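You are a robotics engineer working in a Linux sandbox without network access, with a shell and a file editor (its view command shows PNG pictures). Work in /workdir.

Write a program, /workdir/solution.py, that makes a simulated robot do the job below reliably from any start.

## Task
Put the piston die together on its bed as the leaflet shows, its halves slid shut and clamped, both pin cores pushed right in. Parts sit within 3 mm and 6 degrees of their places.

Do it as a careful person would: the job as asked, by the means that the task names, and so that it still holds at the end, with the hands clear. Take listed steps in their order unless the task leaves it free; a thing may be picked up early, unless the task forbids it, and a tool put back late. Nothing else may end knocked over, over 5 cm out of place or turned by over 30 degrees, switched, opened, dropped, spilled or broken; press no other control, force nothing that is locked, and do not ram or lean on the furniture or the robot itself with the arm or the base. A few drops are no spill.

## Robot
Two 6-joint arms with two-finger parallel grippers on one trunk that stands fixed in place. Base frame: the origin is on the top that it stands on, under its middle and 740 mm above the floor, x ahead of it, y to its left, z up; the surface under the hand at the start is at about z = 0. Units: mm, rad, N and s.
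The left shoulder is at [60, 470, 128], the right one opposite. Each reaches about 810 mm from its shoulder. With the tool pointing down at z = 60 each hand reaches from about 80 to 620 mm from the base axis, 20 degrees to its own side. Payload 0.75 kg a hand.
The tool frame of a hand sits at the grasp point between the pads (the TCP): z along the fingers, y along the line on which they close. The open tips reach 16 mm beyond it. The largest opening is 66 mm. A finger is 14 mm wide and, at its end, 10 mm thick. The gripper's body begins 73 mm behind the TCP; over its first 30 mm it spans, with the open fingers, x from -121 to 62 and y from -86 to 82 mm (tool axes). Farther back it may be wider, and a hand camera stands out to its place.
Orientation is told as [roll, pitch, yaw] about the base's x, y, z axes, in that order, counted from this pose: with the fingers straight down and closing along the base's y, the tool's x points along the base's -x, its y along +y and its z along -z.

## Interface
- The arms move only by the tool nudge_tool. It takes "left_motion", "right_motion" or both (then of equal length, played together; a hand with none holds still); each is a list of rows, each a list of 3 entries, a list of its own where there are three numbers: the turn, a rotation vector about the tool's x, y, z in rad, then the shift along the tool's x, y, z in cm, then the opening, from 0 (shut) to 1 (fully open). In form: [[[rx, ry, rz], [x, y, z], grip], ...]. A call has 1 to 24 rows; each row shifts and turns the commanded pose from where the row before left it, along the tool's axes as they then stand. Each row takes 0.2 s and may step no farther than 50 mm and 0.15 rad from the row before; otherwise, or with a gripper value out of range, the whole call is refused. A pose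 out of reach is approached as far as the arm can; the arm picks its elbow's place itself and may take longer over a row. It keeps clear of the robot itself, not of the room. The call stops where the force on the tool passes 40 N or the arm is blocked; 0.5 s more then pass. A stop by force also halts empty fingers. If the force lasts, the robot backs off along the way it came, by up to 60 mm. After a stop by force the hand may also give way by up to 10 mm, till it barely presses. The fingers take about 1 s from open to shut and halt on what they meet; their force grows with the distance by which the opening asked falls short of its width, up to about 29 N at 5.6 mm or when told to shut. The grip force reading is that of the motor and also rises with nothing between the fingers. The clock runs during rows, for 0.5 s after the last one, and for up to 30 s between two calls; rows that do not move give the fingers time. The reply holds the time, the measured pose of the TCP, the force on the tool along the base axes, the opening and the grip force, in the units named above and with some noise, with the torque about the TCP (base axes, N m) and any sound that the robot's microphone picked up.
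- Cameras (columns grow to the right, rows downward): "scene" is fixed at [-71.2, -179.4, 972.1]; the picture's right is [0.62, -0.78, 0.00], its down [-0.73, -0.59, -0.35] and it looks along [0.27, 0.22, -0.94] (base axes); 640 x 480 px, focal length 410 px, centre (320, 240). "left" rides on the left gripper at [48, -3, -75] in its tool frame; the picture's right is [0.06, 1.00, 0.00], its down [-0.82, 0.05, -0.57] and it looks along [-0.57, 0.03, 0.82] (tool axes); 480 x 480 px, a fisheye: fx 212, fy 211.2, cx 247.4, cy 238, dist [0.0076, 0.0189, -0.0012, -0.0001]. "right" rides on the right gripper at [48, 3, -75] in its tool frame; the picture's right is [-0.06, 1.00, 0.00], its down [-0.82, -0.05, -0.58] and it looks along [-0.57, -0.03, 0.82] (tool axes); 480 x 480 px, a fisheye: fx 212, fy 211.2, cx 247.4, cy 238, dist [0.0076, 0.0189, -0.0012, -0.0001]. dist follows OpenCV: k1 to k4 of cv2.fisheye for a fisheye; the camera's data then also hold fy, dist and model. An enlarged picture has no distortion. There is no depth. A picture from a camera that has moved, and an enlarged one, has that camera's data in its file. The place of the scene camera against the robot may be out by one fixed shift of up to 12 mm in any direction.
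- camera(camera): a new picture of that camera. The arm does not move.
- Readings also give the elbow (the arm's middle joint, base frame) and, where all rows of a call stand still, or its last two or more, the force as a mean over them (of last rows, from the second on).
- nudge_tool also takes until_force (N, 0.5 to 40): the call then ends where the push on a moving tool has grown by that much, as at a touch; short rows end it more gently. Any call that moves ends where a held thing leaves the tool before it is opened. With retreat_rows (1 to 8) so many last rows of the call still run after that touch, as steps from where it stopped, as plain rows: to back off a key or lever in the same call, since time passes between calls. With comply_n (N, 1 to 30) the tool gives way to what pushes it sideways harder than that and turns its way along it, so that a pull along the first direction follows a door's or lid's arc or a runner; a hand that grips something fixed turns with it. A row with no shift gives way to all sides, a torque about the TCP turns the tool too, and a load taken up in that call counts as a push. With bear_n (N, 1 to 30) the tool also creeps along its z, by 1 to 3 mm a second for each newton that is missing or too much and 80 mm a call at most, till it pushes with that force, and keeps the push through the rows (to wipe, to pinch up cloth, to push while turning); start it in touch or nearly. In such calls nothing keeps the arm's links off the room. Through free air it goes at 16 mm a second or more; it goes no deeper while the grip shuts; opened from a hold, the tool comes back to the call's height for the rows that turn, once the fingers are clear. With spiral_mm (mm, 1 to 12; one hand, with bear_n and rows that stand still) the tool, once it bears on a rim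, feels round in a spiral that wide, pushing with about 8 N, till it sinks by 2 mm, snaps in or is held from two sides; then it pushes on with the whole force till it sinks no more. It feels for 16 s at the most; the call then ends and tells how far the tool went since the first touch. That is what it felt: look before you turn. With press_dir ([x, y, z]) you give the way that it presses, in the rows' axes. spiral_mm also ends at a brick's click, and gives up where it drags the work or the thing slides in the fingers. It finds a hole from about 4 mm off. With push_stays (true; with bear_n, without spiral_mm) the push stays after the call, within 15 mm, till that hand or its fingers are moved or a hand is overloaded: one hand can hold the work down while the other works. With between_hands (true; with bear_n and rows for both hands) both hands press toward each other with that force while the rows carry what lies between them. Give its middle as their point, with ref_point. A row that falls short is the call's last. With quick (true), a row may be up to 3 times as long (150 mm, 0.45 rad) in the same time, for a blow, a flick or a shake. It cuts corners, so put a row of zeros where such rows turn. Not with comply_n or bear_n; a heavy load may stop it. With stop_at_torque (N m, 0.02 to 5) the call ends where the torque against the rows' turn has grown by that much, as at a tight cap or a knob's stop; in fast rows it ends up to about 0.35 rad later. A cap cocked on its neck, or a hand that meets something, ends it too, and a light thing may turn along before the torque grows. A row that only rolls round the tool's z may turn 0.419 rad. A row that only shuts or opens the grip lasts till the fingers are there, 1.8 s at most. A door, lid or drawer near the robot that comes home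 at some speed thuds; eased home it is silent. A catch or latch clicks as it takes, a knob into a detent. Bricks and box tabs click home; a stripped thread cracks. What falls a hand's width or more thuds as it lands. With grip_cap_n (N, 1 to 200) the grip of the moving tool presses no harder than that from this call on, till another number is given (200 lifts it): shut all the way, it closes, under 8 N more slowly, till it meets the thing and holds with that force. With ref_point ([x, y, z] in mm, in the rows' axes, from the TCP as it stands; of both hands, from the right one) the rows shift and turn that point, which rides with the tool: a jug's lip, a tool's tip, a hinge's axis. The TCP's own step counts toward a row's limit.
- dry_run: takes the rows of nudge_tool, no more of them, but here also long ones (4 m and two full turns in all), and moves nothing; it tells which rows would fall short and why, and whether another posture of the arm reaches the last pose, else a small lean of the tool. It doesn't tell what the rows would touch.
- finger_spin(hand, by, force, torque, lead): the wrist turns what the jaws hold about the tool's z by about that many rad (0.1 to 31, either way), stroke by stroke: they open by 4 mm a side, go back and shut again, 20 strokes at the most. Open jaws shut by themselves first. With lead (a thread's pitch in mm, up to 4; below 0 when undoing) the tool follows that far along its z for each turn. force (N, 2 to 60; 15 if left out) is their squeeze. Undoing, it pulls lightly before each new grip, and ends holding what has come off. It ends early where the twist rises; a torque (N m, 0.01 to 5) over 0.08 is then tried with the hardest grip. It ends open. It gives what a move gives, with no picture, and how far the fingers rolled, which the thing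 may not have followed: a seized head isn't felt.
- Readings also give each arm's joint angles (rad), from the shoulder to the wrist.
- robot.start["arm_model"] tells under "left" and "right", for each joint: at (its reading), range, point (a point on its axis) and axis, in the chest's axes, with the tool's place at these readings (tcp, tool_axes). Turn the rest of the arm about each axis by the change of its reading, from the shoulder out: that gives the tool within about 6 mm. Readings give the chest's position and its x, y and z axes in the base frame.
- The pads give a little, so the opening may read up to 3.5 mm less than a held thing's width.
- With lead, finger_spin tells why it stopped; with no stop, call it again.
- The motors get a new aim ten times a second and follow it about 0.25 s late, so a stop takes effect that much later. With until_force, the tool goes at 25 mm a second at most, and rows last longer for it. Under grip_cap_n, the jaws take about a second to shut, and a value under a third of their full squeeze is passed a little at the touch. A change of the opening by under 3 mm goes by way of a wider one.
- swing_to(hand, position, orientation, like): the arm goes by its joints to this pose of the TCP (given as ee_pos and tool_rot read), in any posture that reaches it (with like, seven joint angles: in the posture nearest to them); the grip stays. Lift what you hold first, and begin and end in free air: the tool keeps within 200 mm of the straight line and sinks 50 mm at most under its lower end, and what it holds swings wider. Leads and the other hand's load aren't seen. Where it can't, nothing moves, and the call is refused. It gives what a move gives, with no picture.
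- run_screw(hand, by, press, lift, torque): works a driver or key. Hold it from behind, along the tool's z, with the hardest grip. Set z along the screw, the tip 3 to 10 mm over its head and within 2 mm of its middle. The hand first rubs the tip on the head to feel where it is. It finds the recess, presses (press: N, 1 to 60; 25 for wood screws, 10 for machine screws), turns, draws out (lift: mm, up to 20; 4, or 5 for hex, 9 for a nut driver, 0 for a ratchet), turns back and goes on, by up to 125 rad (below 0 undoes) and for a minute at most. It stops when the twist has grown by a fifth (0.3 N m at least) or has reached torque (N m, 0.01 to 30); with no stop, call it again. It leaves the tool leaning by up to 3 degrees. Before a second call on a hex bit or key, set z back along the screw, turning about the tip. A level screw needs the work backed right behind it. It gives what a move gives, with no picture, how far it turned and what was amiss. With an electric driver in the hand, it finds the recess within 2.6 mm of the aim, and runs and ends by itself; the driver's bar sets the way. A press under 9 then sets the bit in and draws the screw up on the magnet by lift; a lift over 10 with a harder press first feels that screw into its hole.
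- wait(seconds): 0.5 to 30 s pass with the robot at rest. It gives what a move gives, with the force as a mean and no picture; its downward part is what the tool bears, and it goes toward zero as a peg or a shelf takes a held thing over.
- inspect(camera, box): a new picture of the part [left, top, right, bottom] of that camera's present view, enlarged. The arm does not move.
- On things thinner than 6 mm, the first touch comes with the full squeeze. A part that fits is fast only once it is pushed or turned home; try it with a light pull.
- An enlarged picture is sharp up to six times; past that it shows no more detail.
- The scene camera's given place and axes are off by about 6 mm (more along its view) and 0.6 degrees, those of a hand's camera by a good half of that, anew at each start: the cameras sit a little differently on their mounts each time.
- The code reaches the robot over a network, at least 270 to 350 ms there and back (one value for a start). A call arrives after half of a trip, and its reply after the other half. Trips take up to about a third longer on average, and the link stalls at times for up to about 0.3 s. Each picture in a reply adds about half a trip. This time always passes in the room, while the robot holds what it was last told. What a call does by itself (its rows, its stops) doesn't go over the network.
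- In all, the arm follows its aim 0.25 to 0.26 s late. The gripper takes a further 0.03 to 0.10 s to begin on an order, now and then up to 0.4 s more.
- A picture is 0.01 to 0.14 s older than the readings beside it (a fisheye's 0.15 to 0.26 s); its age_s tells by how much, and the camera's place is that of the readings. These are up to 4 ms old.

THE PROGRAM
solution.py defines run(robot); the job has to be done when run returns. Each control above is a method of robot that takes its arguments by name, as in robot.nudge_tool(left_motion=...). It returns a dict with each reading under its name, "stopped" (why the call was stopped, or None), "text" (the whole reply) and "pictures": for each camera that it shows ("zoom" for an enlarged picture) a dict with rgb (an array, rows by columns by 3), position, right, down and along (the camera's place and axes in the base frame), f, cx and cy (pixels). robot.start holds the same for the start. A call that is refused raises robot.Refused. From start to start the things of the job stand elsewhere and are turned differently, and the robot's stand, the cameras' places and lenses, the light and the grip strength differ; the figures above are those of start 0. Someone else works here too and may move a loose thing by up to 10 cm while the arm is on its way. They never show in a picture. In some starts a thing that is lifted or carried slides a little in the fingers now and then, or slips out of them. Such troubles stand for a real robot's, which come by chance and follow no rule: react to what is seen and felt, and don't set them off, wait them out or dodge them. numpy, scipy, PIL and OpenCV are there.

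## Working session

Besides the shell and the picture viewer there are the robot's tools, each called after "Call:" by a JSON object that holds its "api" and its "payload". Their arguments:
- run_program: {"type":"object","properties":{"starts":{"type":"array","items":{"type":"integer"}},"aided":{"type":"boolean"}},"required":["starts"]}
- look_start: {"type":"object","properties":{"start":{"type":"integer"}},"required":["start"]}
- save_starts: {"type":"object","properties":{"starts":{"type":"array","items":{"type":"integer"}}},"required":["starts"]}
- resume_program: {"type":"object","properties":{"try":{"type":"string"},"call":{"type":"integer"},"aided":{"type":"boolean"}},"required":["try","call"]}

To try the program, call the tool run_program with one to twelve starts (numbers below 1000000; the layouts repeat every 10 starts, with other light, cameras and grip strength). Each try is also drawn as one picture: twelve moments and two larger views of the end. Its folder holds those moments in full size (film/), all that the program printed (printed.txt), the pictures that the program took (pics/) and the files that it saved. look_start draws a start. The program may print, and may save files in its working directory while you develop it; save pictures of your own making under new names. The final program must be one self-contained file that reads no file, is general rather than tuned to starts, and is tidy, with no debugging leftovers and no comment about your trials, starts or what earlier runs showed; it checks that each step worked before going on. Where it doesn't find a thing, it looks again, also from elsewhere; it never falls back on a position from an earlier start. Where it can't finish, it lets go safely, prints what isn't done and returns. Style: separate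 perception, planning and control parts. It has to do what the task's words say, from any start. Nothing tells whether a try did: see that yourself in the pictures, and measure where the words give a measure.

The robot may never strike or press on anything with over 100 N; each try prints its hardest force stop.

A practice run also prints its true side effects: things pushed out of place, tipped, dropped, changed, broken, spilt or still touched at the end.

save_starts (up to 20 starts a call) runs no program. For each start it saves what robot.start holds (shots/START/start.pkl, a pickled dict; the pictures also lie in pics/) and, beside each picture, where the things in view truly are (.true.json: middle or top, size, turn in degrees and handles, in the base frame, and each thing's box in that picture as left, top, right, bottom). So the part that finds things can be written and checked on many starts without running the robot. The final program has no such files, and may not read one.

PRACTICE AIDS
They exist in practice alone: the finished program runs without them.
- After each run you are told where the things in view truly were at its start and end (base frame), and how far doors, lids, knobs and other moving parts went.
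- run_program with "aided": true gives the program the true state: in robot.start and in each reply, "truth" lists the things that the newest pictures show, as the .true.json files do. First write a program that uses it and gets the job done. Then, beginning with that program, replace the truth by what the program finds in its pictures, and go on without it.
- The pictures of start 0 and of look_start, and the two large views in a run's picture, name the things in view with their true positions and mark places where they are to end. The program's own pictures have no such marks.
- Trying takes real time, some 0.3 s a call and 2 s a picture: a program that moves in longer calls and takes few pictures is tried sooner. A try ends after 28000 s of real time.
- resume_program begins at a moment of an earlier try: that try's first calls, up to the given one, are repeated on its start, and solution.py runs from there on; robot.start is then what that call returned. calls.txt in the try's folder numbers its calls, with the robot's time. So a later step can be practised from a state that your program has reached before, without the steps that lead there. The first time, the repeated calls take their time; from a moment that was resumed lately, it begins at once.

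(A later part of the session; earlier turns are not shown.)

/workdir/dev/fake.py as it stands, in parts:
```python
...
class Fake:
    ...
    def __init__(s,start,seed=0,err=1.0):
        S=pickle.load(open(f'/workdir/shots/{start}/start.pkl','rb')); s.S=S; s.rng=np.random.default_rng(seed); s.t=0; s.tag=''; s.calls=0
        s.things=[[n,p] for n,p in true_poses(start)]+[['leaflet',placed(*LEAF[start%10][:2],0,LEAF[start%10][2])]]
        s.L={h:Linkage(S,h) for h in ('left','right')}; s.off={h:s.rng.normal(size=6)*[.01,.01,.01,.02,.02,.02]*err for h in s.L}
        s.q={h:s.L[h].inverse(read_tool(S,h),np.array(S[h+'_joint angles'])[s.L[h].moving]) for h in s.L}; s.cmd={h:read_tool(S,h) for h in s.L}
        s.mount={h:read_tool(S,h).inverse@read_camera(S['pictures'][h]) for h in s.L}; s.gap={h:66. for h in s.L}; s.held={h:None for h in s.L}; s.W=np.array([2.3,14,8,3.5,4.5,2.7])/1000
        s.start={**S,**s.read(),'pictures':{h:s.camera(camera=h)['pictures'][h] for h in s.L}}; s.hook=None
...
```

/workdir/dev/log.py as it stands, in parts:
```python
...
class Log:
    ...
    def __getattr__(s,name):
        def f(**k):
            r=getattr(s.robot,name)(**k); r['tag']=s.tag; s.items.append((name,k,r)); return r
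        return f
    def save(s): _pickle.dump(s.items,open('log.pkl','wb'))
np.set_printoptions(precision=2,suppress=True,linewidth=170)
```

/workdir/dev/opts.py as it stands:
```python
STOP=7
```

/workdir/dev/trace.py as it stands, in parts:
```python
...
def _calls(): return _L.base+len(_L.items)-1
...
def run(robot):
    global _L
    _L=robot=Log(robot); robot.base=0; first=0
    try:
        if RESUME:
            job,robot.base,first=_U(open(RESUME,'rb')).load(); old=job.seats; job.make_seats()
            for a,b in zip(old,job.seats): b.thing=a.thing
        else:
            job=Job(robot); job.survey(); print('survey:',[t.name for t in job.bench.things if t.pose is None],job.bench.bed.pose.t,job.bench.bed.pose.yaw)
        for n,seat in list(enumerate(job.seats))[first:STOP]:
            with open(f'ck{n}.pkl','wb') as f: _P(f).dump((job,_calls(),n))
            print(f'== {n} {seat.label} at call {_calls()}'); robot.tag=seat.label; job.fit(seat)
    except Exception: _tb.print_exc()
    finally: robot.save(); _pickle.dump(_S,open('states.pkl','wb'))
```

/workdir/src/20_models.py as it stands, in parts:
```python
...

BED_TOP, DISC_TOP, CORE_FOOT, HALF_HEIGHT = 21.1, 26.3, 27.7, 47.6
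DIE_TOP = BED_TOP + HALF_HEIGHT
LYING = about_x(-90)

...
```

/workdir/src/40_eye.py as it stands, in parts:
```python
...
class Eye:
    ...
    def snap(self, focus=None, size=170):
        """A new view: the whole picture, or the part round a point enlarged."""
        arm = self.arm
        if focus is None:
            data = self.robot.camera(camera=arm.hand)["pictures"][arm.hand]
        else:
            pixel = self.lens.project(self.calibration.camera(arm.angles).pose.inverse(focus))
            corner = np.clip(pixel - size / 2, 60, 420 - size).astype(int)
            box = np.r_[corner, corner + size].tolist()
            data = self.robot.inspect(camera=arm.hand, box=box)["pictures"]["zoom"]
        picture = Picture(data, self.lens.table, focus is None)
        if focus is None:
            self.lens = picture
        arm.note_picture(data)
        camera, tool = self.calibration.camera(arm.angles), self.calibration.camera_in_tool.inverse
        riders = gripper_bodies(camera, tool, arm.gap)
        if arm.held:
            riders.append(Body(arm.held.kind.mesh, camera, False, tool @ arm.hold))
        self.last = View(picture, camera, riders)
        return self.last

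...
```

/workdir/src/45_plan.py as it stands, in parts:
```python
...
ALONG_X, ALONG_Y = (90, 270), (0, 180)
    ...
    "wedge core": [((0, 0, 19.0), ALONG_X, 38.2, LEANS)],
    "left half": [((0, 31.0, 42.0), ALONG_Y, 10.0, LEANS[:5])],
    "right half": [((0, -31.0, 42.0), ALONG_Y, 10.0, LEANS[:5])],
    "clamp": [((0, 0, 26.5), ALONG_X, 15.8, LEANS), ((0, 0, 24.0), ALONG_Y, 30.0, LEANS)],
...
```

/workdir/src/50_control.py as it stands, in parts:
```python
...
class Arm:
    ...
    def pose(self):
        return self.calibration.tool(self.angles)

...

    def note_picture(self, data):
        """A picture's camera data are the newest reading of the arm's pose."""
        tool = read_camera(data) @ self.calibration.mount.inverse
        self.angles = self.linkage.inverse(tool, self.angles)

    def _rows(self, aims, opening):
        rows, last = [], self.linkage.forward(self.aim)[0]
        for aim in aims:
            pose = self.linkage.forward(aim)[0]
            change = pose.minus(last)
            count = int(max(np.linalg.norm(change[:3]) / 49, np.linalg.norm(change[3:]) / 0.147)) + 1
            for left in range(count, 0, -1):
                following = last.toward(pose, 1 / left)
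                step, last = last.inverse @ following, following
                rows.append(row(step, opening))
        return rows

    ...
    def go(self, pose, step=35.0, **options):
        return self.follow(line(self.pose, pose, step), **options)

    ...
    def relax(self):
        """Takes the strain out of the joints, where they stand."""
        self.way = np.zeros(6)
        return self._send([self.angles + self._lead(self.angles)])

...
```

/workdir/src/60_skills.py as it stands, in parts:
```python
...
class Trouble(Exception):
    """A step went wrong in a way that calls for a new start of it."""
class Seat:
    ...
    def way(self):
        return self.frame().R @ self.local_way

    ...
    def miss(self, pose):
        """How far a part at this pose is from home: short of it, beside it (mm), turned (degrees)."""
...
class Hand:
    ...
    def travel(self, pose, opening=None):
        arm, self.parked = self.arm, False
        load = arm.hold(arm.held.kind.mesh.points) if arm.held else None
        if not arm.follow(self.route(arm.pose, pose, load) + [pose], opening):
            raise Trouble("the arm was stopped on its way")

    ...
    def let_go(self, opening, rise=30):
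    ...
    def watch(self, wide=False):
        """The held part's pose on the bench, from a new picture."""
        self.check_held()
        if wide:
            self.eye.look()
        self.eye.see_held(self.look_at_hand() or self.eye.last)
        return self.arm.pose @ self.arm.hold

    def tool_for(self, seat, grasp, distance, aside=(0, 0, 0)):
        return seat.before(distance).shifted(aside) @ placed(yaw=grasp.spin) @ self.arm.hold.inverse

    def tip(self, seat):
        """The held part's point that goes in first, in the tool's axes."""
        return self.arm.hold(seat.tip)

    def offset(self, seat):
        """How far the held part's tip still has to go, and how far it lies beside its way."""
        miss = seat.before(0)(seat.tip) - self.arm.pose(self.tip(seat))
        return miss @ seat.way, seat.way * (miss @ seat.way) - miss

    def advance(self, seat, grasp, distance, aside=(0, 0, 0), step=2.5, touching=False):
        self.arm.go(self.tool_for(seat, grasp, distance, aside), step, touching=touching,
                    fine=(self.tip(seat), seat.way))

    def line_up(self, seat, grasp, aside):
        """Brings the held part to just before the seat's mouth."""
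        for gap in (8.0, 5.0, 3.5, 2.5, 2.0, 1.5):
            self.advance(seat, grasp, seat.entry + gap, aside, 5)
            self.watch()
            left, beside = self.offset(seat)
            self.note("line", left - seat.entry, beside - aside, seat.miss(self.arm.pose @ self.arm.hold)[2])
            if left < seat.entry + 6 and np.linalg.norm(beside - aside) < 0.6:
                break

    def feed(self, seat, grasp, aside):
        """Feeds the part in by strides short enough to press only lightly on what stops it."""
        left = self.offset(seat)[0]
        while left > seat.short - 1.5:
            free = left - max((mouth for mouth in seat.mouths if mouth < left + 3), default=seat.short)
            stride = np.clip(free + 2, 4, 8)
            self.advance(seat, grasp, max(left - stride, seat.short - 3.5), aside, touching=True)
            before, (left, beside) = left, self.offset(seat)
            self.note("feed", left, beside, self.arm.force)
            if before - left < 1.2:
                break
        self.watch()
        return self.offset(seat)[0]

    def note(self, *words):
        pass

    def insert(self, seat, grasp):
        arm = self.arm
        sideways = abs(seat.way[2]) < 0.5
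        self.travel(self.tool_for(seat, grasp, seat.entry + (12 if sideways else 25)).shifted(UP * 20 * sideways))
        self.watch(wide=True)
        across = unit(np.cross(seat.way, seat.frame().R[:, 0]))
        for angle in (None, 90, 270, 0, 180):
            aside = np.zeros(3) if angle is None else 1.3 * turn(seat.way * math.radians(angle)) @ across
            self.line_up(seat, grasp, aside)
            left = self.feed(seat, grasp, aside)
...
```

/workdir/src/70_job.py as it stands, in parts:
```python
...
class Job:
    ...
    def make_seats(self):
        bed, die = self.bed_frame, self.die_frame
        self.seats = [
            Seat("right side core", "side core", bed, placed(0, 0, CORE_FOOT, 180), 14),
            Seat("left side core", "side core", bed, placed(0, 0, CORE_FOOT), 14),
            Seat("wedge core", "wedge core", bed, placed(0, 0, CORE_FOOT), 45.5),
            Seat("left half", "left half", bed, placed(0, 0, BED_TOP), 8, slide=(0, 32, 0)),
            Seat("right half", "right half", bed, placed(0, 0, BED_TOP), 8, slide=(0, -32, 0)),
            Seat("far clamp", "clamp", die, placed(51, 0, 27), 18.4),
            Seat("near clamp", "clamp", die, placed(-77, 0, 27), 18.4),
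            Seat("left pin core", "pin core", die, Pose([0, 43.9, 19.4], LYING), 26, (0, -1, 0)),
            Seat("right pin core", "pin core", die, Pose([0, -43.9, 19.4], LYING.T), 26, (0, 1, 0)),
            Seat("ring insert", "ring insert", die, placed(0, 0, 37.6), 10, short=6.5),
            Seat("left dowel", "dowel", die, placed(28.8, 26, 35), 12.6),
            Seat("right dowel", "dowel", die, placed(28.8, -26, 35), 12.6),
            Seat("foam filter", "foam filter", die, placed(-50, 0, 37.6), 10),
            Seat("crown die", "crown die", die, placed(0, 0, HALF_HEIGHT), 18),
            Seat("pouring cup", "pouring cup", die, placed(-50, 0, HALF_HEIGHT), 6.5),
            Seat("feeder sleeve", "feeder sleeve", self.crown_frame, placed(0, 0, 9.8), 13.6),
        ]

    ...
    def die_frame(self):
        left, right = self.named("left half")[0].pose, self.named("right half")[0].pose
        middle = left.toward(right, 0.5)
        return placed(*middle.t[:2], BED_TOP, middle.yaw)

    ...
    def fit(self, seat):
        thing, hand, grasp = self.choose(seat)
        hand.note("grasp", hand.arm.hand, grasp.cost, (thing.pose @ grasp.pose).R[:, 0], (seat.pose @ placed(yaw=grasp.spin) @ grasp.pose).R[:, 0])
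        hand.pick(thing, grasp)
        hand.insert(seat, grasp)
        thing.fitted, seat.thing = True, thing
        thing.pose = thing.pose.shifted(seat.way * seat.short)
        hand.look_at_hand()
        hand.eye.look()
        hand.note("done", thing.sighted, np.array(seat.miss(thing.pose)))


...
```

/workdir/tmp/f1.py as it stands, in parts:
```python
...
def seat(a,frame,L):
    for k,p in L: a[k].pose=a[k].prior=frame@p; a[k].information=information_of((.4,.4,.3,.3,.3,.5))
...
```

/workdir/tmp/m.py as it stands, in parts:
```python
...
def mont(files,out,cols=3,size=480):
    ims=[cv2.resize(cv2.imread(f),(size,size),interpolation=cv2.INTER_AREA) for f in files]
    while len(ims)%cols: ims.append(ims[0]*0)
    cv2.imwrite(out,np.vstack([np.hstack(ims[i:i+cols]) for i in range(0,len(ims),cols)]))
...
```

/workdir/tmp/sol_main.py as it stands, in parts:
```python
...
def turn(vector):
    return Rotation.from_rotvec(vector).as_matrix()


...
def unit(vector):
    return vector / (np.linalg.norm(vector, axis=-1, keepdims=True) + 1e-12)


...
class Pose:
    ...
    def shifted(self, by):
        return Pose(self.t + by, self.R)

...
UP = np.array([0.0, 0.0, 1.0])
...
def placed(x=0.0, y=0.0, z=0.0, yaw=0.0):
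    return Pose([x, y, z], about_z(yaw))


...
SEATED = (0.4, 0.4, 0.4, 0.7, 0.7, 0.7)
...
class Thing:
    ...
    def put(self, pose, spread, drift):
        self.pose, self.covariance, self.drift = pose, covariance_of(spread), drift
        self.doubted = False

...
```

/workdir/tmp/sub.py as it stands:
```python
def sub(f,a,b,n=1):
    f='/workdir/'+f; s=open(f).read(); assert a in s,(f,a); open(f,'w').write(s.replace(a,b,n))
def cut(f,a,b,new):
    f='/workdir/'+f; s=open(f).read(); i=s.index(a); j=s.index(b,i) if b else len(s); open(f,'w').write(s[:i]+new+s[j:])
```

```bash
cd /workdir && ls start0 start0/pics runs runs/020_start0 | head -90; cat runs/020_start0/printed.txt | cut -c1-170 | head -150
```

```text
runs:
002_start1
003_start11
004_start11
005_start9
006_start1
006_start12
006_start3
006_start7
007_start1
007_start12
008_start20
008_start21
008_start22
008_start23
008_start24
008_start25
008_start26
008_start27
008_start28
008_start29
009_start9
010_start9
011_start9
012_start9
013_start9
014_start9
015_start9
016_start9
017_start9
018_start9
019_start9
020_start0
020_start9

runs/020_start0:
calls.txt
ck0.pkl
ck1.pkl
ck2.pkl
ck3.pkl
ck4.pkl
ck5.pkl
ck6.pkl
film
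film.png
log.pkl
ov_0005.png
ov_0007.png
ov_0009.png
ov_0012.png
ov_0014.png
ov_0016.png
ov_0020.png
ov_0022.png
ov_0024.png
ov_0027.png
ov_0031.png
ov_0032.png
ov_0034.png
ov_0036.png
ov_0038.png
ov_0040.png
ov_0042.png
ov_0044.png
ov_0046.png
ov_0048.png
ov_0050.png
ov_0052.png
ov_0054.png
ov_0056.png
ov_0058.png
ov_0060.png
ov_0063.png
ov_0065.png
ov_0067.png
ov_0069.png
ov_0071.png
ov_0073.png
ov_0075.png
ov_0077.png
ov_0084.png
ov_0088.png
ov_0089.png
ov_0093.png
ov_0095.png
ov_0097.png
ov_0100.png
ov_0104.png
ov_0105.png
survey: [] [213.61  49.22  -0.  ] 2.192480956295886
== 0 right side core at call 16
  [17] grasp left 2.95 [1.   0.03 0.  ] [ 1.    0.04 -0.  ]
  [25] at grasp [-0.16 -0.97 -0.8 ]
  [27] held True  [1.13 0.22 0.33] [ 0.16  0.47 -0.58] 10.5
  [34] line 7.95 [-0.4  -0.62 -0.  ] 0.50
  [36] line 6.25 [ 0.42 -0.74 -0.  ] 0.28
  [38] line 3.25 [ 0.62 -0.28 -0.  ] 0.28
  [40] line 2.10 [-0.31  0.6   0.  ] 0.41
  [42] line 2.04 [-0.43  0.77  0.  ] 0.39
  [44] line 2.01 [-0.37  0.8   0.  ] 0.56
  [45] feed 15.93 [ 0.43 -0.71 -0.  ] [-0.3  0.3  3.5]
  [46] fed 15.90
  [50] line 6.04 [-0.36  2.5   0.  ] 0.11
  [52] line 6.45 [-1.74  0.97  0.  ] 0.13
  [54] line 7.25 [ 0.5  -0.12 -0.  ] 0.49
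  [56] line 6.63 [ 1.69 -2.25 -0.  ] 1.36
  [58] line 5.10 [ 0.94 -1.29 -0.  ] 1.23
  [60] line 5.29 [ 0.97 -1.63 -0.  ] 1.39
  [61] feed 16.61 [ 0.33 -1.43 -0.  ] [ 1.8 -4.8  2. ]
  [62] feed 16.45 [ 0.64 -1.82 -0.  ] [-1.8  5.4  0.3]
  [63] fed 16.56
  [67] line 7.60 [-2.1  -3.14 -0.  ] 0.31
  [69] line 6.80 [-1.87 -2.16 -0.  ] 0.42
  [71] line 6.48 [-1.6  -2.02 -0.  ] 0.46
  [73] line 5.46 [-1.   -0.95 -0.  ] 0.42
  [75] line 5.14 [-0.91 -0.89 -0.  ] 0.43
  [77] line 2.49 [-1.09  0.03  0.  ] 0.52
  [78] feed 14.11 [1.48 1.   0.  ] [ 1.9 -5.7 -1. ]
  [79] feed 11.04 [1.77 1.2  0.  ] [ 2.5 -4.9 -0.9]
  [80] feed 8.48 [2.3 0.7 0. ] [-1.7  7.5 -0.8]
  [81] feed 2.99 [2.21 0.67 0.  ] [-2.7  8.1  1.9]
  [82] feed 1.21 [2.17 0.56 0.  ] [-2.8  9.5  7.1]
  [83] feed 1.22 [2.15 0.46 0.  ] [-3.2 10.8  8.7]
  [84] held True  [ 0.12 -0.1  -0.18] [ 0.9  -0.7  -0.24] 10.5
  [84] fed 1.21
  [89] done True [2.65 1.05 0.8 ]
== 1 left side core at call 89
  [90] grasp left 8.54 [-1.   -0.04  0.  ] [-1.   -0.04  0.  ]
  [98] at grasp [-0.62 -0.48  0.48]
  [107] line 4.43 [-2.44  1.97  0.  ] 0.09
  [109] line 3.78 [-1.51 -1.35 -0.  ] 0.91
  [111] line 3.42 [-0.58 -0.66 -0.  ] 0.82
  [113] line 2.61 [-0.5  -0.31 -0.  ] 0.76
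  [114] feed 12.10 [-1.05  0.06  0.  ] [-1.1  2.7  1.9]
  [115] feed 9.55 [-1.03 -0.26 -0.  ] [-1.9  2.4  0.9]
  [116] feed 1.08 [-0.93  0.32  0.  ] [-0.4 -0.4  6.6]
  [117] feed 1.01 [-0.98  0.11  0.  ] [-3.1  3.3 13.8]
  [118] fed 0.44
  [123] done True [3.02 0.93 0.59]
== 2 wedge core at call 123
  [124] grasp left 5.09 [ 0.03 -1.    0.02] [-0.04  1.    0.  ]
  [131] at grasp [ 0.61  0.15 -0.66]
  [139] held True  [-0.11  0.06  0.49] [-0.25 -0.02 -0.2 ] 37.3
  [141] line 7.56 [ 0.2  -1.38 -0.  ] 0.33
  [143] line 6.04 [ 0.2  -0.83 -0.  ] 0.21
  [145] line 3.63 [ 0.04 -0.75 -0.  ] 0.09
  [147] line 3.15 [-0.02 -0.88 -0.  ] 0.11
  [149] line 2.79 [-0.12 -0.77 -0.  ] 0.07
  [151] line 2.49 [ 0.75 -0.29 -0.  ] 0.17
  [152] feed 44.53 [ 1.3  -0.47 -0.  ] [ 0.2  0.3 -0.3]
  [153] feed 41.89 [ 0.29 -0.82 -0.  ] [0.5 0.2 0. ]
  [154] feed 33.29 [ 0.18 -0.64 -0.  ] [ 0.  -0.1 -0.1]
  [155] feed 25.84 [ 0.91 -0.78 -0.  ] [0.4 0.5 0. ]
  [156] feed 18.98 [ 0.39 -0.13 -0.  ] [ 0.6 -0.9  0.7]
  [157] feed 13.65 [-0.24 -0.42 -0.  ] [-0.8 -0.1 -0.3]
  [158] feed 11.25 [-0.49 -0.35 -0.  ] [ 0.2 -0.1  1.4]
  [159] feed 8.97 [-0.24 -0.17 -0.  ] [ 0.  -0.3  0.8]
  [160] feed 2.07 [ 0.04 -0.22 -0.  ] [-0.5 -0.3  1.1]
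  [161] feed -0.09 [ 0.02 -0.1  -0.  ] [-1.2  4.5  4.2]
  [162] feed -0.08 [ 0.02 -0.1  -0.  ] [-1.2  4.4  9.9]
  [163] held True  [-0.3  -0.05 -0.29] [ 0.35 -2.15  0.3 ] 37.3
  [163] fed -0.32
  [168] done False [-0.08  4.59  8.5 ]
== 3 left half at call 168
  [169] grasp left 3.44 [-0.98  0.18 -0.  ] [-1.   -0.04  0.  ]
  [176] at grasp [0.68 0.42 0.93]
  [178] held True  [0.15 0.78 0.19] [ 0.05  0.15 -0.47] 11.2
  [183] held True slip [-1.97 -0.46  2.08] [  0.14 -12.6   -2.31] 10.7
  [185] held True  [-0.16  0.06  0.22] [-0.08 -1.68  0.02] 10.7
  [185] line 7.78 [ 3.76 -0.99 -0.  ] 2.27
  [187] line 5.06 [ 1.59 -0.49 -0.  ] 1.24
  [189] line 3.17 [-0.02  0.12  0.  ] 0.59
  [190] feed 6.93 [ 1.41 -0.62 -0.  ] [-1.4 -0.1 -6. ]
  [191] feed 5.01 [ 0.22 -0.91 -0.  ] [-2.   1.4 -4.7]
  [192] feed 1.24 [-0.27  0.11  0.  ] [-3.3  4.4 -3.6]
  [193] feed 0.95 [-0.33 -1.25 -0.  ] [-5.2  4.9  1.2]
  [194] fed 0.28
  [197] slid [0.12 0.52 0.93] [-3.4  9.  -4.1]
  [202] done True [-0.01  0.44  0.52]
== 4 right half at call 202
  [204] grasp right 3.65 [ 0.97 -0.22  0.  ] [ 1.    0.04 -0.  ]
  [212] at grasp [-0.13 -0.12 -1.14]
  [214] held True  [ 0.55  1.08 -0.2 ] [-0.26  0.2  -0.07] 11.8
  [219] held True slip [ 0.68 -1.06 -2.84] [ 2.54  7.29 -1.79] 11.3
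  [221] held True  [-0.19 -0.11  0.31] [-1.4  -1.3  -0.87] 11.3
  [221] line 7.72 [1.32 2.19 0.  ] 1.92
  [223] line 6.19 [1.02 2.47 0.  ] 0.44
  [225] line 6.20 [1.03 2.1  0.  ] 0.45
  [227] line 5.73 [0.95 2.15 0.  ] 0.50
  [229] line 2.20 [0.41 0.2  0.  ] 0.53
  [230] feed 9.00 [0.55 1.11 0.  ] [ 1.9  6.3 -7.4]
  [231] fed 9.32
  [233] held True  [ 0.27 -0.1   0.24] [-0.04  1.75  0.52] 11.3
  [235] held True slip [-1.29  0.53 -0.04] [-0.55 -6.21 -2.05] 11.3
  [235] line 9.71 [-5.56 -1.46 -0.  ] 6.29
  [237] held True  [0.14 0.25 0.55] [-0.39  0.44 -0.58] 11.3
  [237] line 6.06 [0.16 2.08 0.  ] 0.84
  [239] line 6.11 [2.73 1.17 0.  ] 0.53
  [241] line 2.70 [0.54 1.92 0.  ] 0.39
  [243] line 2.85 [0.38 0.41 0.  ] 0.22
  [244] feed 6.64 [-0.57 -1.38 -0.  ] [ 2.6  8.5 -8. ]
  [245] feed 3.96 [ 1.21 -0.6  -0.  ] [ 3.5  6.3 -6.8]
  [246] feed 1.61 [0.21 0.33 0.  ] [ 3.2  6.3 -2.2]
  [247] feed 1.47 [-0.01  0.3   0.  ] [-1.  -6.8 -2.3]
  [248] held True  [-0.61 -0.22  0.58] [-1.25  0.45 -0.59] 11.1
  [248] fed 0.93
  [251] slid [1.23 0.48 0.42] [ -2.1 -11.8  -0.1]
  [256] done True [-0.14  0.56  0.84]
== 5 far clamp at call 256
  [259] grasp left 3.71 [-0.95 -0.32  0.  ] [1.   0.03 0.  ]
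  [266] at grasp [-0.57 -0.27 -0.  ]
  [276] line 7.90 [-1.66  0.23  0.  ] 0.47
  [278] line 6.44 [-2.06 -1.82  0.  ] 0.84
  [280] line 3.95 [-0.32 -0.58  0.  ] 0.46
  [282] line 3.52 [-0.38 -0.38  0.  ] 0.16
  [283] feed 17.24 [-0.36  0.61  0.  ] [ 0.6 -0.5  0.9]
  [284] feed 13.52 [-0.2   0.29  0.  ] [ 0.3 -0.5 -0.3]
  [285] feed 6.68 [-0.3   0.51  0.  ] [-0.1 -0.2  1. ]
  [286] feed 0.09 [ 0.04 -0.25  0.  ] [-1.4  2.9  5.1]
  [287] feed 0.09 [ 0.03 -0.34  0.  ] [-1.1  2.8 10.9]
  [288] fed -0.16
  [293] done True [2.67 0.74 1.27]
== 6 near clamp at call 293
  [294] grasp left 3.87 [-1.   -0.02  0.  ] [-1.   -0.04  0.  ]
  [302] at grasp [0.32 0.13 0.67]
  [311] line 9.89 [ 1.86 -0.48  0.  ] 0.69
  [313] line 4.67 [1.69 0.34 0.  ] 0.37
  [315] line 3.20 [1.25 0.64 0.  ] 0.27
  [317] line 1.50 [1.75 0.61 0.  ] 0.25
  [319] line -0.15 [1.29 0.84 0.  ] 0.46
  [321] line 0.18 [-0.21 -0.16  0.  ] 0.45
  [322] feed 14.65 [ 0.03 -0.72  0.  ] [-0.2  0.6 -0.2]
  [323] feed 7.69 [ 0.43 -0.55  0.  ] [-0.1  1.2  0.7]
  [324] feed 1.51 [ 0.57 -0.8   0.  ] [0.6 0.3 9.4]
  [325] feed 1.46 [ 0.45 -0.93  0.  ] [-0.3  2.1 12.5]
  [326] fed 1.88
  [331] done True [3.76 0.67 1.19]
```

View /workdir/start0/pics/000_scene.png

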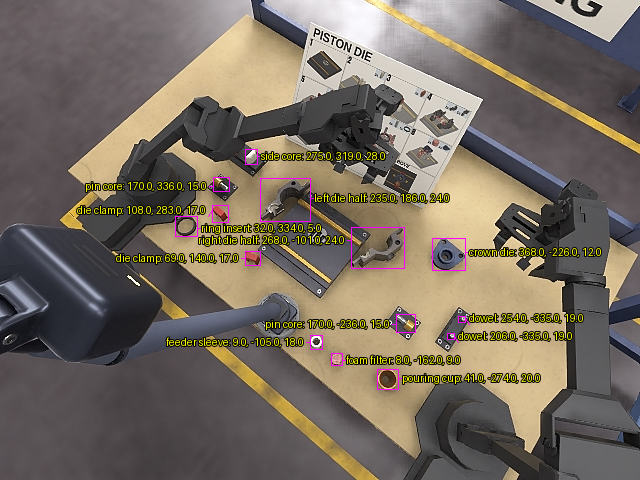

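```bash
cd /workdir && ls -t tmp | head -100 | tr '\n' ' '; ls pics | head; cat runs/020_start0/calls.txt | sed -n '1,40p' | cut -c1-120
```

```text
b2.py b1.py m.png j.py c.py m.py f1.py rp h.py sub.py r1.py sol_main.py r2.py o2.txt o1.txt t17.py a.png m4.png m9.png m3.png m8.png m2.png m7.png m6.png m1.png m5.png m0.png t14.py t16.py t15.py t13.py t11.py t12.py feat.pkl t10.py colours.pkl t9.py t8.py err9.pkl t7.py b.png t6.py exp1.pkl t5.py ov.pkl t4.py t2.py t3.py shapes.pkl cam12.pkl ov12.npy cam7.pkl ov7.npy cam3.pkl ov3.npy cam1.pkl ov1.npy t1.py lg.py c.png mont.py 1 0.9 s swing_to
2 2.2 s swing_to
3 7.1 s nudge_tool
4 10.7 s nudge_tool
5 11.0 s camera
6 18.8 s nudge_tool
7 19.0 s camera
8 24.8 s nudge_tool
9 25.1 s camera
10 31.0 s nudge_tool
11 34.9 s nudge_tool
12 35.2 s camera
13 45.3 s nudge_tool
14 45.5 s camera
15 51.2 s nudge_tool
16 51.5 s camera
17 81.9 s dry_run
18 87.7 s nudge_tool
19 88.9 s nudge_tool
20 89.2 s camera
21 92.1 s nudge_tool
22 92.3 s inspect
23 94.7 s nudge_tool
24 95.0 s inspect
25 97.4 s nudge_tool
26 99.0 s nudge_tool
27 99.2 s inspect
28 100.9 s nudge_tool
29 103.7 s nudge_tool
30 108.0 s nudge_tool
31 108.2 s camera
32 109.3 s inspect
33 111.9 s nudge_tool
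34 112.2 s inspect
35 114.3 s nudge_tool
36 114.6 s inspect
37 116.8 s nudge_tool
38 117.1 s inspect
39 119.2 s nudge_tool
40 119.4 s inspect
```

```bash
cd /workdir && ls runs/002_start1 runs/002_start1/pics runs/003_start11/pics runs/004_start11/pics runs/005_start9/pics | tr '\n' ' '; cat tmp/m.py tmp/c.py tmp/sub.py
```

```text
runs/002_start1: pics  runs/002_start1/pics: 000_left.json 000_left.png 000_right.json 000_right.png 000_scene.json 000_scene.png  runs/003_start11/pics: 000_left.json 000_left.png 000_right.json 000_right.png 000_scene.json 000_scene.png 001_zoom.json 001_zoom.png 002_zoom.json 002_zoom.png 003_zoom.json 003_zoom.png 004_zoom.json 004_zoom.png 005_zoom.json 005_zoom.png 006_zoom.json 006_zoom.png 007_zoom.json 007_zoom.png 008_zoom.json 008_zoom.png 009_zoom.json 009_zoom.png  runs/004_start11/pics: 000_left.json 000_left.png 000_right.json 000_right.png 000_scene.json 000_scene.png 064_right.json 064_right.png 066_zoom.json 066_zoom.png 067_zoom.json 067_zoom.png 068_zoom.json 068_zoom.png  runs/005_start9/pics: 000_left.json 000_left.png 000_right.json 000_right.png 000_scene.json 000_scene.png 002_left.json 002_left.png 003_zoom.json 003_zoom.png 006_left.json 006_left.png 007_zoom.json 007_zoom.png 009_left.json 009_left.png 010_zoom.json 010_zoom.png 013_left.json 013_left.png 014_zoom.json 014_zoom.png 017_left.json 017_left.png 018_zoom.json 018_zoom.png 020_left.json 020_left.png 021_zoom.json 021_zoom.png 024_left.json 024_left.png 025_zoom.json 025_zoom.png 027_left.json 027_left.png 028_zoom.json 028_zoom.png 031_left.json 031_left.png 032_zoom.json 032_zoom.png 035_left.json 035_left.png 036_zoom.json 036_zoom.png 038_left.json 038_left.png 039_zoom.json 039_zoom.png 042_left.json 042_left.png 043_zoom.json 043_zoom.png 045_left.json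 045_left.png 046_zoom.json 046_zoom.png 049_left.json 049_left.png 050_zoom.json 050_zoom.png 052_left.json 052_left.png 053_zoom.json 053_zoom.png 056_left.json 056_left.png 057_zoom.json 057_zoom.png 059_left.json 059_left.png 060_zoom.json 060_zoom.png 063_left.json 063_left.png 064_zoom.json 064_zoom.png 066_left.json 066_left.png 067_zoom.json 067_zoom.png 072_right.json 072_right.png 074_zoom.json 074_zoom.png 076_right.json 076_right.png 077_zoom.json 077_zoom.png 080_right.json 080_right.png 081_zoom.json 081_zoom.png 085_right.json 085_right.png 086_zoom.json 086_zoom.png 088_right.json 088_right.png 090_zoom.json 090_zoom.png 092_right.json 092_right.png 093_zoom.json 093_zoom.png 096_right.json 096_right.png 097_zoom.json 097_zoom.png 100_right.json 100_right.png 101_zoom.json 101_zoom.png 103_right.json 103_right.png 104_zoom.json 104_zoom.png 107_right.json 107_right.png 108_zoom.json 108_zoom.png 110_right.json 110_right.png 111_zoom.json 111_zoom.png 114_right.json 114_right.png 115_zoom.json 115_zoom.png 117_right.json 117_right.png 118_zoom.json 118_zoom.png 122_right.json 122_right.png 123_zoom.json 123_zoom.png 125_right.json 125_right.png 126_zoom.json 126_zoom.png 129_right.json 129_right.png 130_zoom.json 130_zoom.png 132_right.json 132_right.png 133_zoom.json 133_zoom.png 135_right.json 135_right.png 136_zoom.json 136_zoom.png import sys,cv2,numpy as np,glob
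def mont(files,out,cols=3,size=480):
    ims=[cv2.resize(cv2.imread(f),(size,size),interpolation=cv2.INTER_AREA) for f in files]
    while len(ims)%cols: ims.append(ims[0]*0)
    cv2.imwrite(out,np.vstack([np.hstack(ims[i:i+cols]) for i in range(0,len(ims),cols)]))
if __name__=='__main__':
    run=glob.glob('/workdir/runs/%03d_start%s'%(int(sys.argv[1].split(':')[0]),(sys.argv[1].split(':')+['*'])[1]))[0]; a,b=int(sys.argv[2]),int(sys.argv[3])
    fs=[f for f in sorted(glob.glob(run+'/ov_*.png')) if a<=int(f[-8:-4])<=b]; print([f[-8:-4] for f in fs])
    n=len(fs); mont(fs,'/workdir/tmp/m.png',cols=min(n,3) if n<=6 else 4,size=480 if n<=6 else 400)
import sys,glob,pickle,numpy as np
np.set_printoptions(precision=1,suppress=True,linewidth=200)
run=glob.glob('/workdir/runs/%03d_start%s'%(int(sys.argv[1].split(':')[0]),(sys.argv[1].split(':')+['*'])[1]))[0]; a,b=int(sys.argv[2]),int(sys.argv[3])
L=pickle.load(open(run+'/log.pkl','rb')); base=L[0][1].get('base',0)
for i,(n,k,r) in enumerate(L):
    if a<=i+base<=b and n=='nudge_tool':
        h='left' if 'left_motion' in k else 'right'; m=k[h+'_motion']
        print(i+base,f"t{r['t']:.0f}",h[0],len(m),f'g{m[-1][2]*66:.0f}',{x:y for x,y in k.items() if 'motion' not in x} or '',np.array(r[h+'_ee_pos']),'F',np.array(r[h+'_contact_force']),'gap',r[h+'_finger_gap'],r[h+'_grasp_force'],r['stopped'] or '',r.get('sound') or '', r['text'][:int(sys.argv[4])] if len(sys.argv)>4 else '')
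    elif a<=i+base<=b and len(sys.argv)>4: print(i+base,n)
def sub(f,a,b,n=1):
    f='/workdir/'+f; s=open(f).read(); assert a in s,(f,a); open(f,'w').write(s.replace(a,b,n))
def cut(f,a,b,new):
    f='/workdir/'+f; s=open(f).read(); i=s.index(a); j=s.index(b,i) if b else len(s); open(f,'w').write(s[:i]+new+s[j:])
```

```bash
cd /workdir && python - <<'P'
import sys; sys.path.insert(0,'tmp')
from m import mont
mont([f'runs/003_start11/pics/00{i}_zoom.png' for i in range(1,10)],'tmp/m.png',3,520)
P
```

```text
(no output)
```

View /workdir/tmp/m.png

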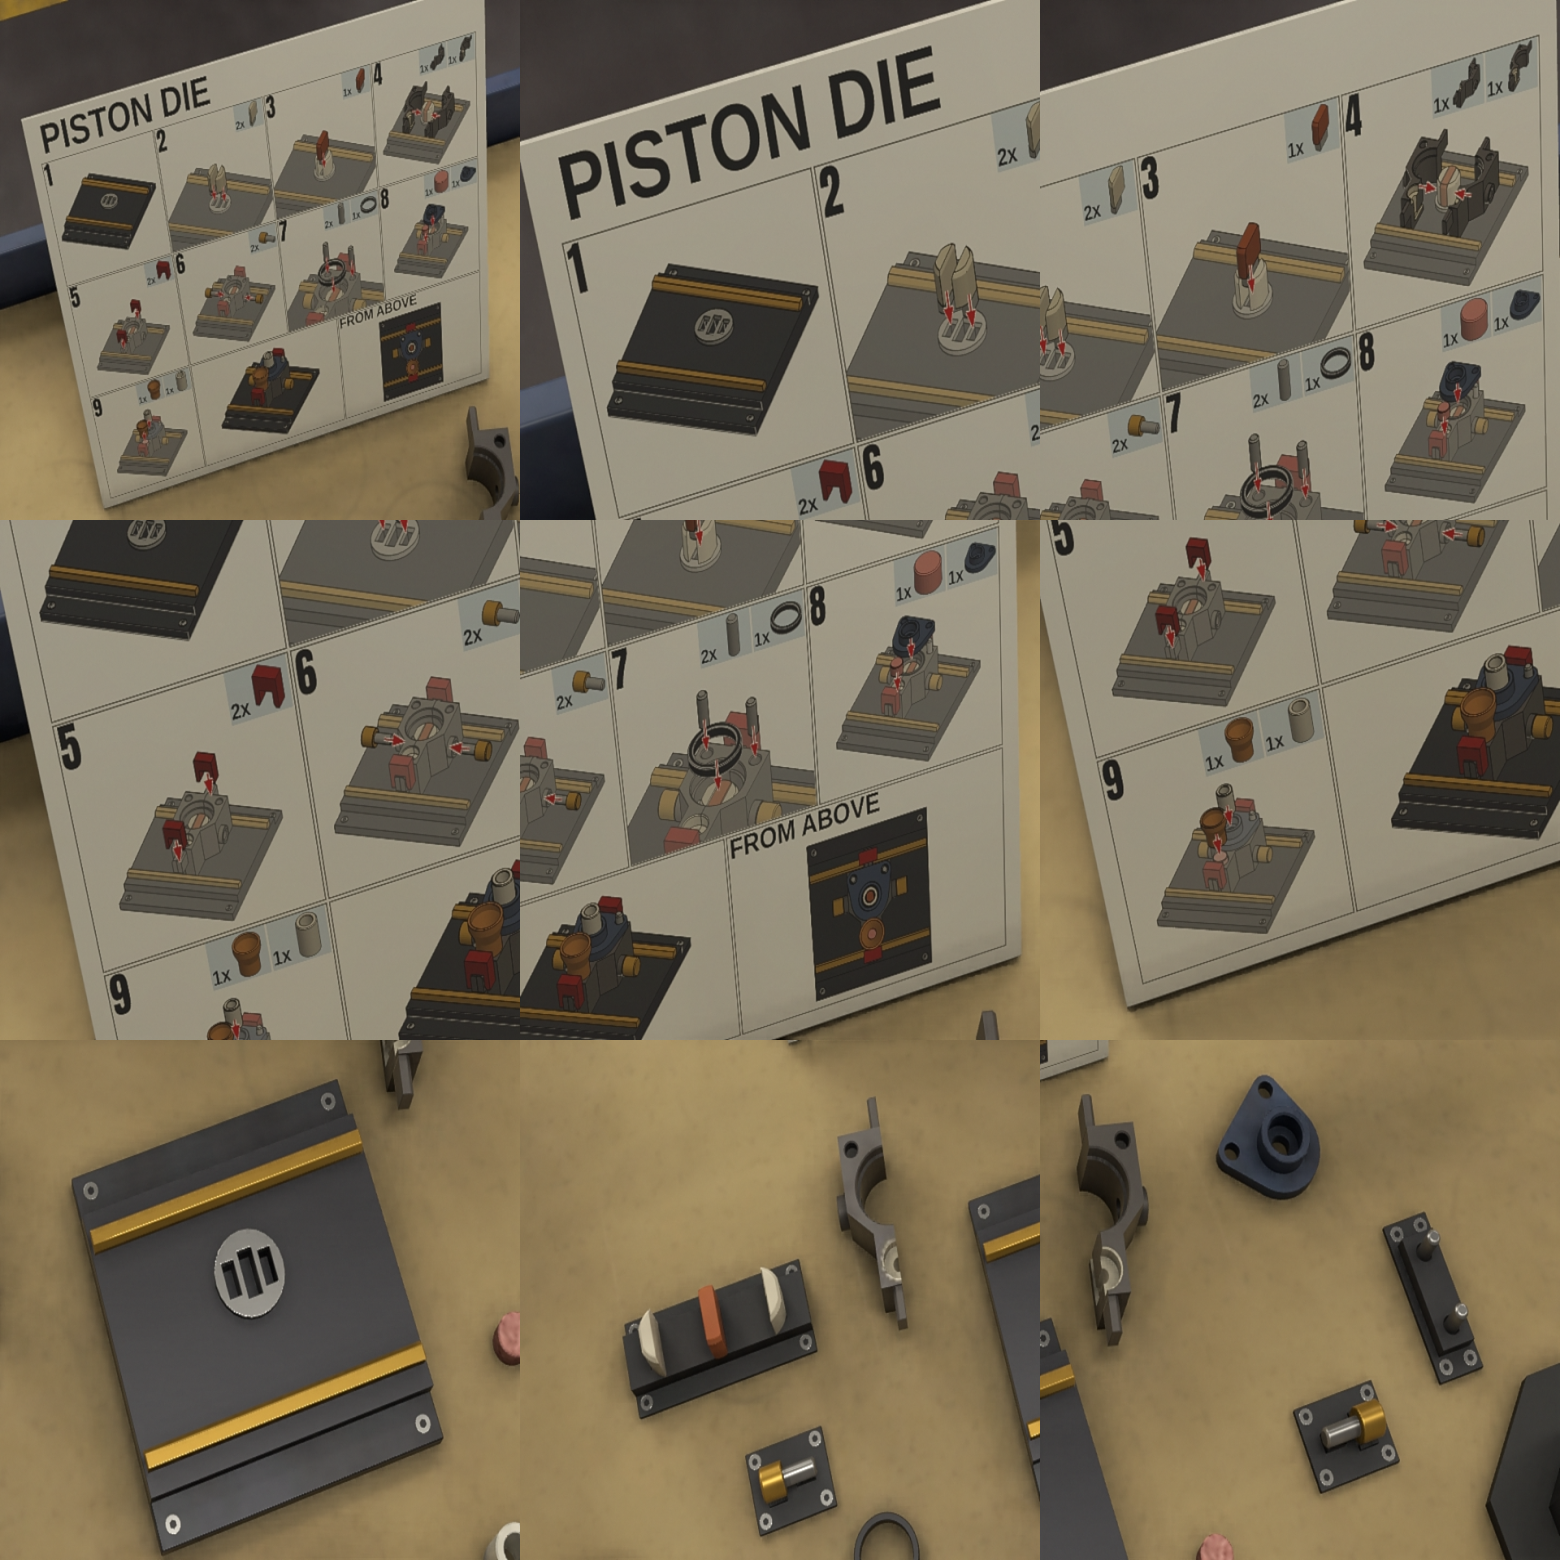

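```bash
cd /workdir && cat > tmp/e1.py <<'P'
from sub import *
cut('src/50_control.py','    def note_picture','    def _rows','')
sub('src/40_eye.py','        arm.note_picture(data)\n','')
sub('src/20_models.py','''BED_TOP, DISC_TOP, CORE_FOOT, HALF_HEIGHT = 21.1, 26.3, 27.7, 47.6
DIE_TOP = BED_TOP + HALF_HEIGHT
''','''BED_TOP, DISC_TOP, CORE_FOOT, DIE_FOOT, HALF_HEIGHT = 21.1, 26.3, 27.7, 22.0, 47.6
''')
sub('src/70_job.py','placed(0, 0, BED_TOP), 8','placed(0, 0, DIE_FOOT), 8',2)
sub('src/70_job.py','placed(*middle.t[:2], BED_TOP, middle.yaw)','placed(*middle.t[:2], DIE_FOOT, middle.yaw)')
sub('src/70_job.py','placed(51, 0, 27)','placed(51, 0, 28)')
sub('src/70_job.py','placed(-77, 0, 27)','placed(-77, 0, 28)')
sub('src/70_job.py','placed(0, 0, 37.6), 10, short','placed(0, 0, 38), 10, short')
sub('src/70_job.py','placed(-50, 0, 37.6)','placed(-50, 0, 38)')
sub('src/70_job.py','placed(0, 0, HALF_HEIGHT)','placed(0, 0, 48)')
sub('src/70_job.py','placed(-50, 0, HALF_HEIGHT)','placed(-50, 0, 48)')
sub('src/45_plan.py','((0, 31.0, 42.0), ALONG_Y, 10.0','((-6, 30.5, 42.0), ALONG_Y, 11.5')
sub('src/45_plan.py','((0, -31.0, 42.0), ALONG_Y, 10.0','((-6, -30.5, 42.0), ALONG_Y, 11.5')
cut('src/60_skills.py','    def advance(','',"""    def advance(self, seat, grasp, distance, aside=(0, 0, 0), step=2.5, touching=False):
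        return self.arm.go(self.tool_for(seat, grasp, distance, aside), step, touching=touching,
                           fine=(self.tip(seat), seat.way))

    def line_up(self, seat, grasp, aside):
        \"\"\"Brings the held part to just before the seat's mouth.\"\"\"
        for gap in (8.0, 5.5, 4.0, 3.0, 2.5, 2.0, 1.5):
            if not self.advance(seat, grasp, seat.entry + gap, aside, 5):
                raise Trouble(f"the {seat.name} met something on its way")
            turned_by = seat.miss(self.watch())[2]
            left, beside = self.offset(seat)
            self.note("line", left - seat.entry, beside - aside, turned_by)
            if left < seat.entry + 7 and np.linalg.norm(beside - aside) < 0.6 and turned_by < 1.5:
                break

    def feed(self, seat, grasp, aside):
        \"\"\"Feeds the part in by strides short enough to press only lightly on what stops it.\"\"\"
        left, stalls = self.offset(seat)[0], 0
        while left > seat.short - 2.5 and stalls < (1 if left < seat.short + 2 else 2):
            free = left - max((mouth for mouth in seat.mouths if mouth < left + 3), default=seat.short)
            stride = np.clip(free + 2, 4, 8) + stalls
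            through = self.advance(seat, grasp, max(left - stride, seat.short - 4), aside, touching=True)
            before, (left, beside) = left, self.offset(seat)
            self.note("feed", left, beside, self.arm.force)
            stalls = 2 if not through else stalls + 1 if before - left < 1.2 else 0
        self.watch()
        self.note("fed", *self.offset(seat))
        return self.offset(seat)[0] < seat.short + 3

    def note(self, *words):
        pass

    def insert(self, seat, grasp):
        arm = self.arm
        sideways = abs(seat.way[2]) < 0.5
        self.travel(self.tool_for(seat, grasp, seat.entry + (16 if sideways else 25)).shifted(UP * 20 * sideways))
        self.watch(wide=True)
        across = unit(np.cross(seat.way, seat.frame().R[:, 0]))
        for angle in (None, None, 90, 270, 0, 180):
            aside = np.zeros(3) if angle is None else 1.2 * turn(seat.way * math.radians(angle)) @ across
            self.line_up(seat, grasp, aside)
            if self.feed(seat, grasp, aside):
                break
            self.advance(seat, grasp, seat.entry + 12, step=4, touching=True)
            self.watch()
        else:
            raise Trouble(f"the {seat.name} doesn't go in")
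        if seat.local_slide.any():
            arm.relax()
            end = (seat.pose @ arm.hold.inverse).shifted(-3 * unit(seat.frame().R @ seat.local_slide))
            arm.go(end, 3, touching=True)
            self.note("slid", seat.miss(self.watch()), arm.force)
        thing = arm.held
        self.let_go(grasp.release)
        return thing
""")
sub('src/70_job.py','''        thing.pose = thing.pose.shifted(seat.way * seat.short)
''','''        thing.put(seat.pose @ placed(yaw=grasp.spin), SEATED, SEATED)
''')
sub('dev/trace.py',"print(f'== {n} {seat.label} at call {_calls()}')","print(f'== {n} {seat.label} at call {_calls()} t={_L.now():.0f} wall={_time.time()-w0:.0f} cpu={_time.process_time():.0f} inrobot={_L.wall}')")
sub('dev/trace.py',"robot.base=0; first=0","robot.base=0; first=0; w0=_time.time()")
sub('dev/log.py',"r=getattr(s.robot,name)(**k);","import time; t=time.time(); r=getattr(s.robot,name)(**k); s.wall[name]=round(s.wall.get(name,0)+time.time()-t,1);")
sub('dev/log.py',"s.tag=''","s.tag=''; s.wall={}")
sub('dev/log.py',"    def save(s)","    def now(s): return [r['t'] for _,_,r in s.items if 't' in r][-1]\n    def save(s)")
P
cd tmp && python e1.py && cd .. && echo "STOP=99" > dev/opts.py && ./build.sh dev/log.py dev/trace.py && cat dev/fake.py dev/smoke.py
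```

```text
"""A kinematic stand-in for the robot, drawn with my own meshes; for smoke tests only."""
import pickle,copy
class Fake:
    class Refused(Exception): pass
    def __init__(s,start,seed=0,err=1.0):
        S=pickle.load(open(f'/workdir/shots/{start}/start.pkl','rb')); s.S=S; s.rng=np.random.default_rng(seed); s.t=0; s.tag=''; s.calls=0
        s.things=[[n,p] for n,p in true_poses(start)]+[['leaflet',placed(*LEAF[start%10][:2],0,LEAF[start%10][2])]]
        s.L={h:Linkage(S,h) for h in ('left','right')}; s.off={h:s.rng.normal(size=6)*[.01,.01,.01,.02,.02,.02]*err for h in s.L}
        s.q={h:s.L[h].inverse(read_tool(S,h),np.array(S[h+'_joint angles'])[s.L[h].moving]) for h in s.L}; s.cmd={h:read_tool(S,h) for h in s.L}
        s.mount={h:read_tool(S,h).inverse@read_camera(S['pictures'][h]) for h in s.L}; s.gap={h:66. for h in s.L}; s.held={h:None for h in s.L}; s.W=np.array([2.3,14,8,3.5,4.5,2.7])/1000
        s.start={**S,**s.read(),'pictures':{h:s.camera(camera=h)['pictures'][h] for h in s.L}}; s.hook=None
    def true(s,h): return s.L[h].forward(s.q[h]+s.off[h])[0]
    def read(s,text=''):
        r={'stopped':None,'text':text,'t':s.t,'pictures':{}}
        for h in s.L:
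            T=s.L[h].forward(s.q[h])[0]; r[h+'_ee_pos']=T.t.tolist(); r[h+'_tool_rot']=Rotation.from_matrix(T.R@POINTING_DOWN.T).as_euler('xyz').tolist()
            r[h+'_joint angles']=np.insert(s.q[h],2,0).tolist(); r[h+'_finger_gap']=s.gap[h]; r[h+'_contact_force']=[0,0,0]; r[h+'_grasp_force']=0
        return r
    def dry_run(s,**k): return {'text':'every row is in reach','stopped':None}
    def wait(s,seconds): return s.read()
    def nudge_tool(s,left_motion=None,right_motion=None,**k):
        s.calls+=1; text=''
        for h,rows in (('left',left_motion),('right',right_motion)):
            if not rows: continue
            assert 1<=len(rows)<=24
            for rv,sh,g in rows:
                assert np.linalg.norm(rv)<=.15 and np.linalg.norm(sh)<=5 and 0<=g<=1
                s.cmd[h]=s.cmd[h]@Pose(np.array(sh)*10,turn(rv)); aim=s.L[h].inverse(s.cmd[h],s.q[h]); lim=np.clip(aim,*s.L[h].range.T)
                if np.linalg.norm(s.L[h].forward(lim)[0].minus(s.cmd[h])*[1,1,1,100,100,100])>3: text='out of reach'; print('FAKE: out of reach',h,s.cmd[h].t,aim); s.cmd[h]=s.L[h].forward(s.q[h])[0]; break
                old=s.q[h]; s.q[h]=np.clip(old,aim-s.W,aim+s.W); T=s.true(h); s.t+=.2
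                if s.held[h]:
                    s.held[h][0][1]=T@s.held[h][1]
                    if s.hook: s.hook(s,h,'carry')
                    if s.held[h] and g*66>s.gap[h]+.3: th=s.held[h][0]; s.held[h]=None; s.hook and s.hook(s,h,'release',th)
                if not s.held[h]:
                    was=s.gap[h]; s.gap[h]=g*66
                    for th in s.things if g*66<was-1 else []:
                        if th[0] in SEATS or th[0] in('bed','leaflet'): continue
                        p=(T.inverse@th[1])(KINDS[th[0]].points); p=p[(p[:,2]<16)&(p[:,0]>-1.5)&(p[:,0]<10)&(abs(p[:,1])<was/2+.5)]
                        if len(p)>3 and np.ptp(p[:,1])>g*66:
                            s.gap[h]=np.ptp(p[:,1]); s.held[h]=(th,(T.inverse@th[1]).shifted([0,-(p[:,1].max()+p[:,1].min())/2,0])); break
                if s.hook: s.hook(s,h,'row')
        s.t+=.85; return s.read(text)
    def render(s,h,d):
        T=s.true(h); cam=T@s.mount[h]; pc=Picture({**d,'rgb':np.zeros((480,480,3),np.uint8)}); u=np.stack(np.meshgrid(np.arange(480),np.arange(480)),-1).reshape(-1,2); rays=pc.rays(u)@cam.R.T
        depth,own,nrm,mat=cast([Body(KINDS[n].mesh,Placement(p)) for n,p in s.things]+gripper_bodies(Placement(T),Pose(),s.gap[h]),cam.t,rays)
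        C=np.array([COLOURS[m][0] for m in range(13)])[mat]+[5.1,.17,.34]; C[own>=0,0]+=.35*(nrm[own>=0]@[.3,.4,.87])-.2; C[own>=len(s.things),0]=3.6
        g=C[:,0]-(C[:,1]-C[:,2])/3; im=(np.exp(np.c_[g+C[:,1],g,g-C[:,2]])-12).reshape(480,480,3); im[~pc.shows(u,0).reshape(480,480)]=0
        im=cv2.GaussianBlur(im,(0,0),.7)+s.rng.normal(size=im.shape)*1.5; c=s.L[h].forward(s.q[h])[0]@s.mount[h]; s.t+=.5
        return {**d,'rgb':np.clip(im,0,255).astype(np.uint8),'position':c.t,'right':c.R[:,0],'down':c.R[:,1],'along':c.R[:,2]}
    def camera(s,camera): return {'pictures':{camera:s.render(camera,s.S['pictures'][camera])},'stopped':None,'text':''}
    def inspect(s,camera,box):
        pc=Picture(s.S['pictures'][camera]); r=pc.rays([box[:2],box[2:]]); r=r[:,:2]/r[:,2:]; f=480/np.ptp(r,axis=0).max()
        return {'pictures':{'zoom':s.render(camera,dict(f=f,cx=240-f*r[:,0].mean(),cy=240-f*r[:,1].mean()))},'stopped':None,'text':''}
LEAF=[(415,97,7),(456,8,0),(441,58,-6),(421,156,-2),(375,111,-6),(415,-137,1),(367,153,-14),(450,-110,0),(433,43,3),(411,102,-7)]
import sys,os,time
exec(compile(open('/workdir/solution.py').read(),'solution.py','exec')); exec(open('/workdir/dev/truth.py').read()); exec(open('/workdir/dev/fake.py').read())
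os.makedirs('/tmp/fake'+sys.argv[1],exist_ok=True); os.chdir('/tmp/fake'+sys.argv[1]); t0=time.time(); F=Fake(int(sys.argv[1])); run(F); print('sim',F.t,'real',time.time()-t0)
```

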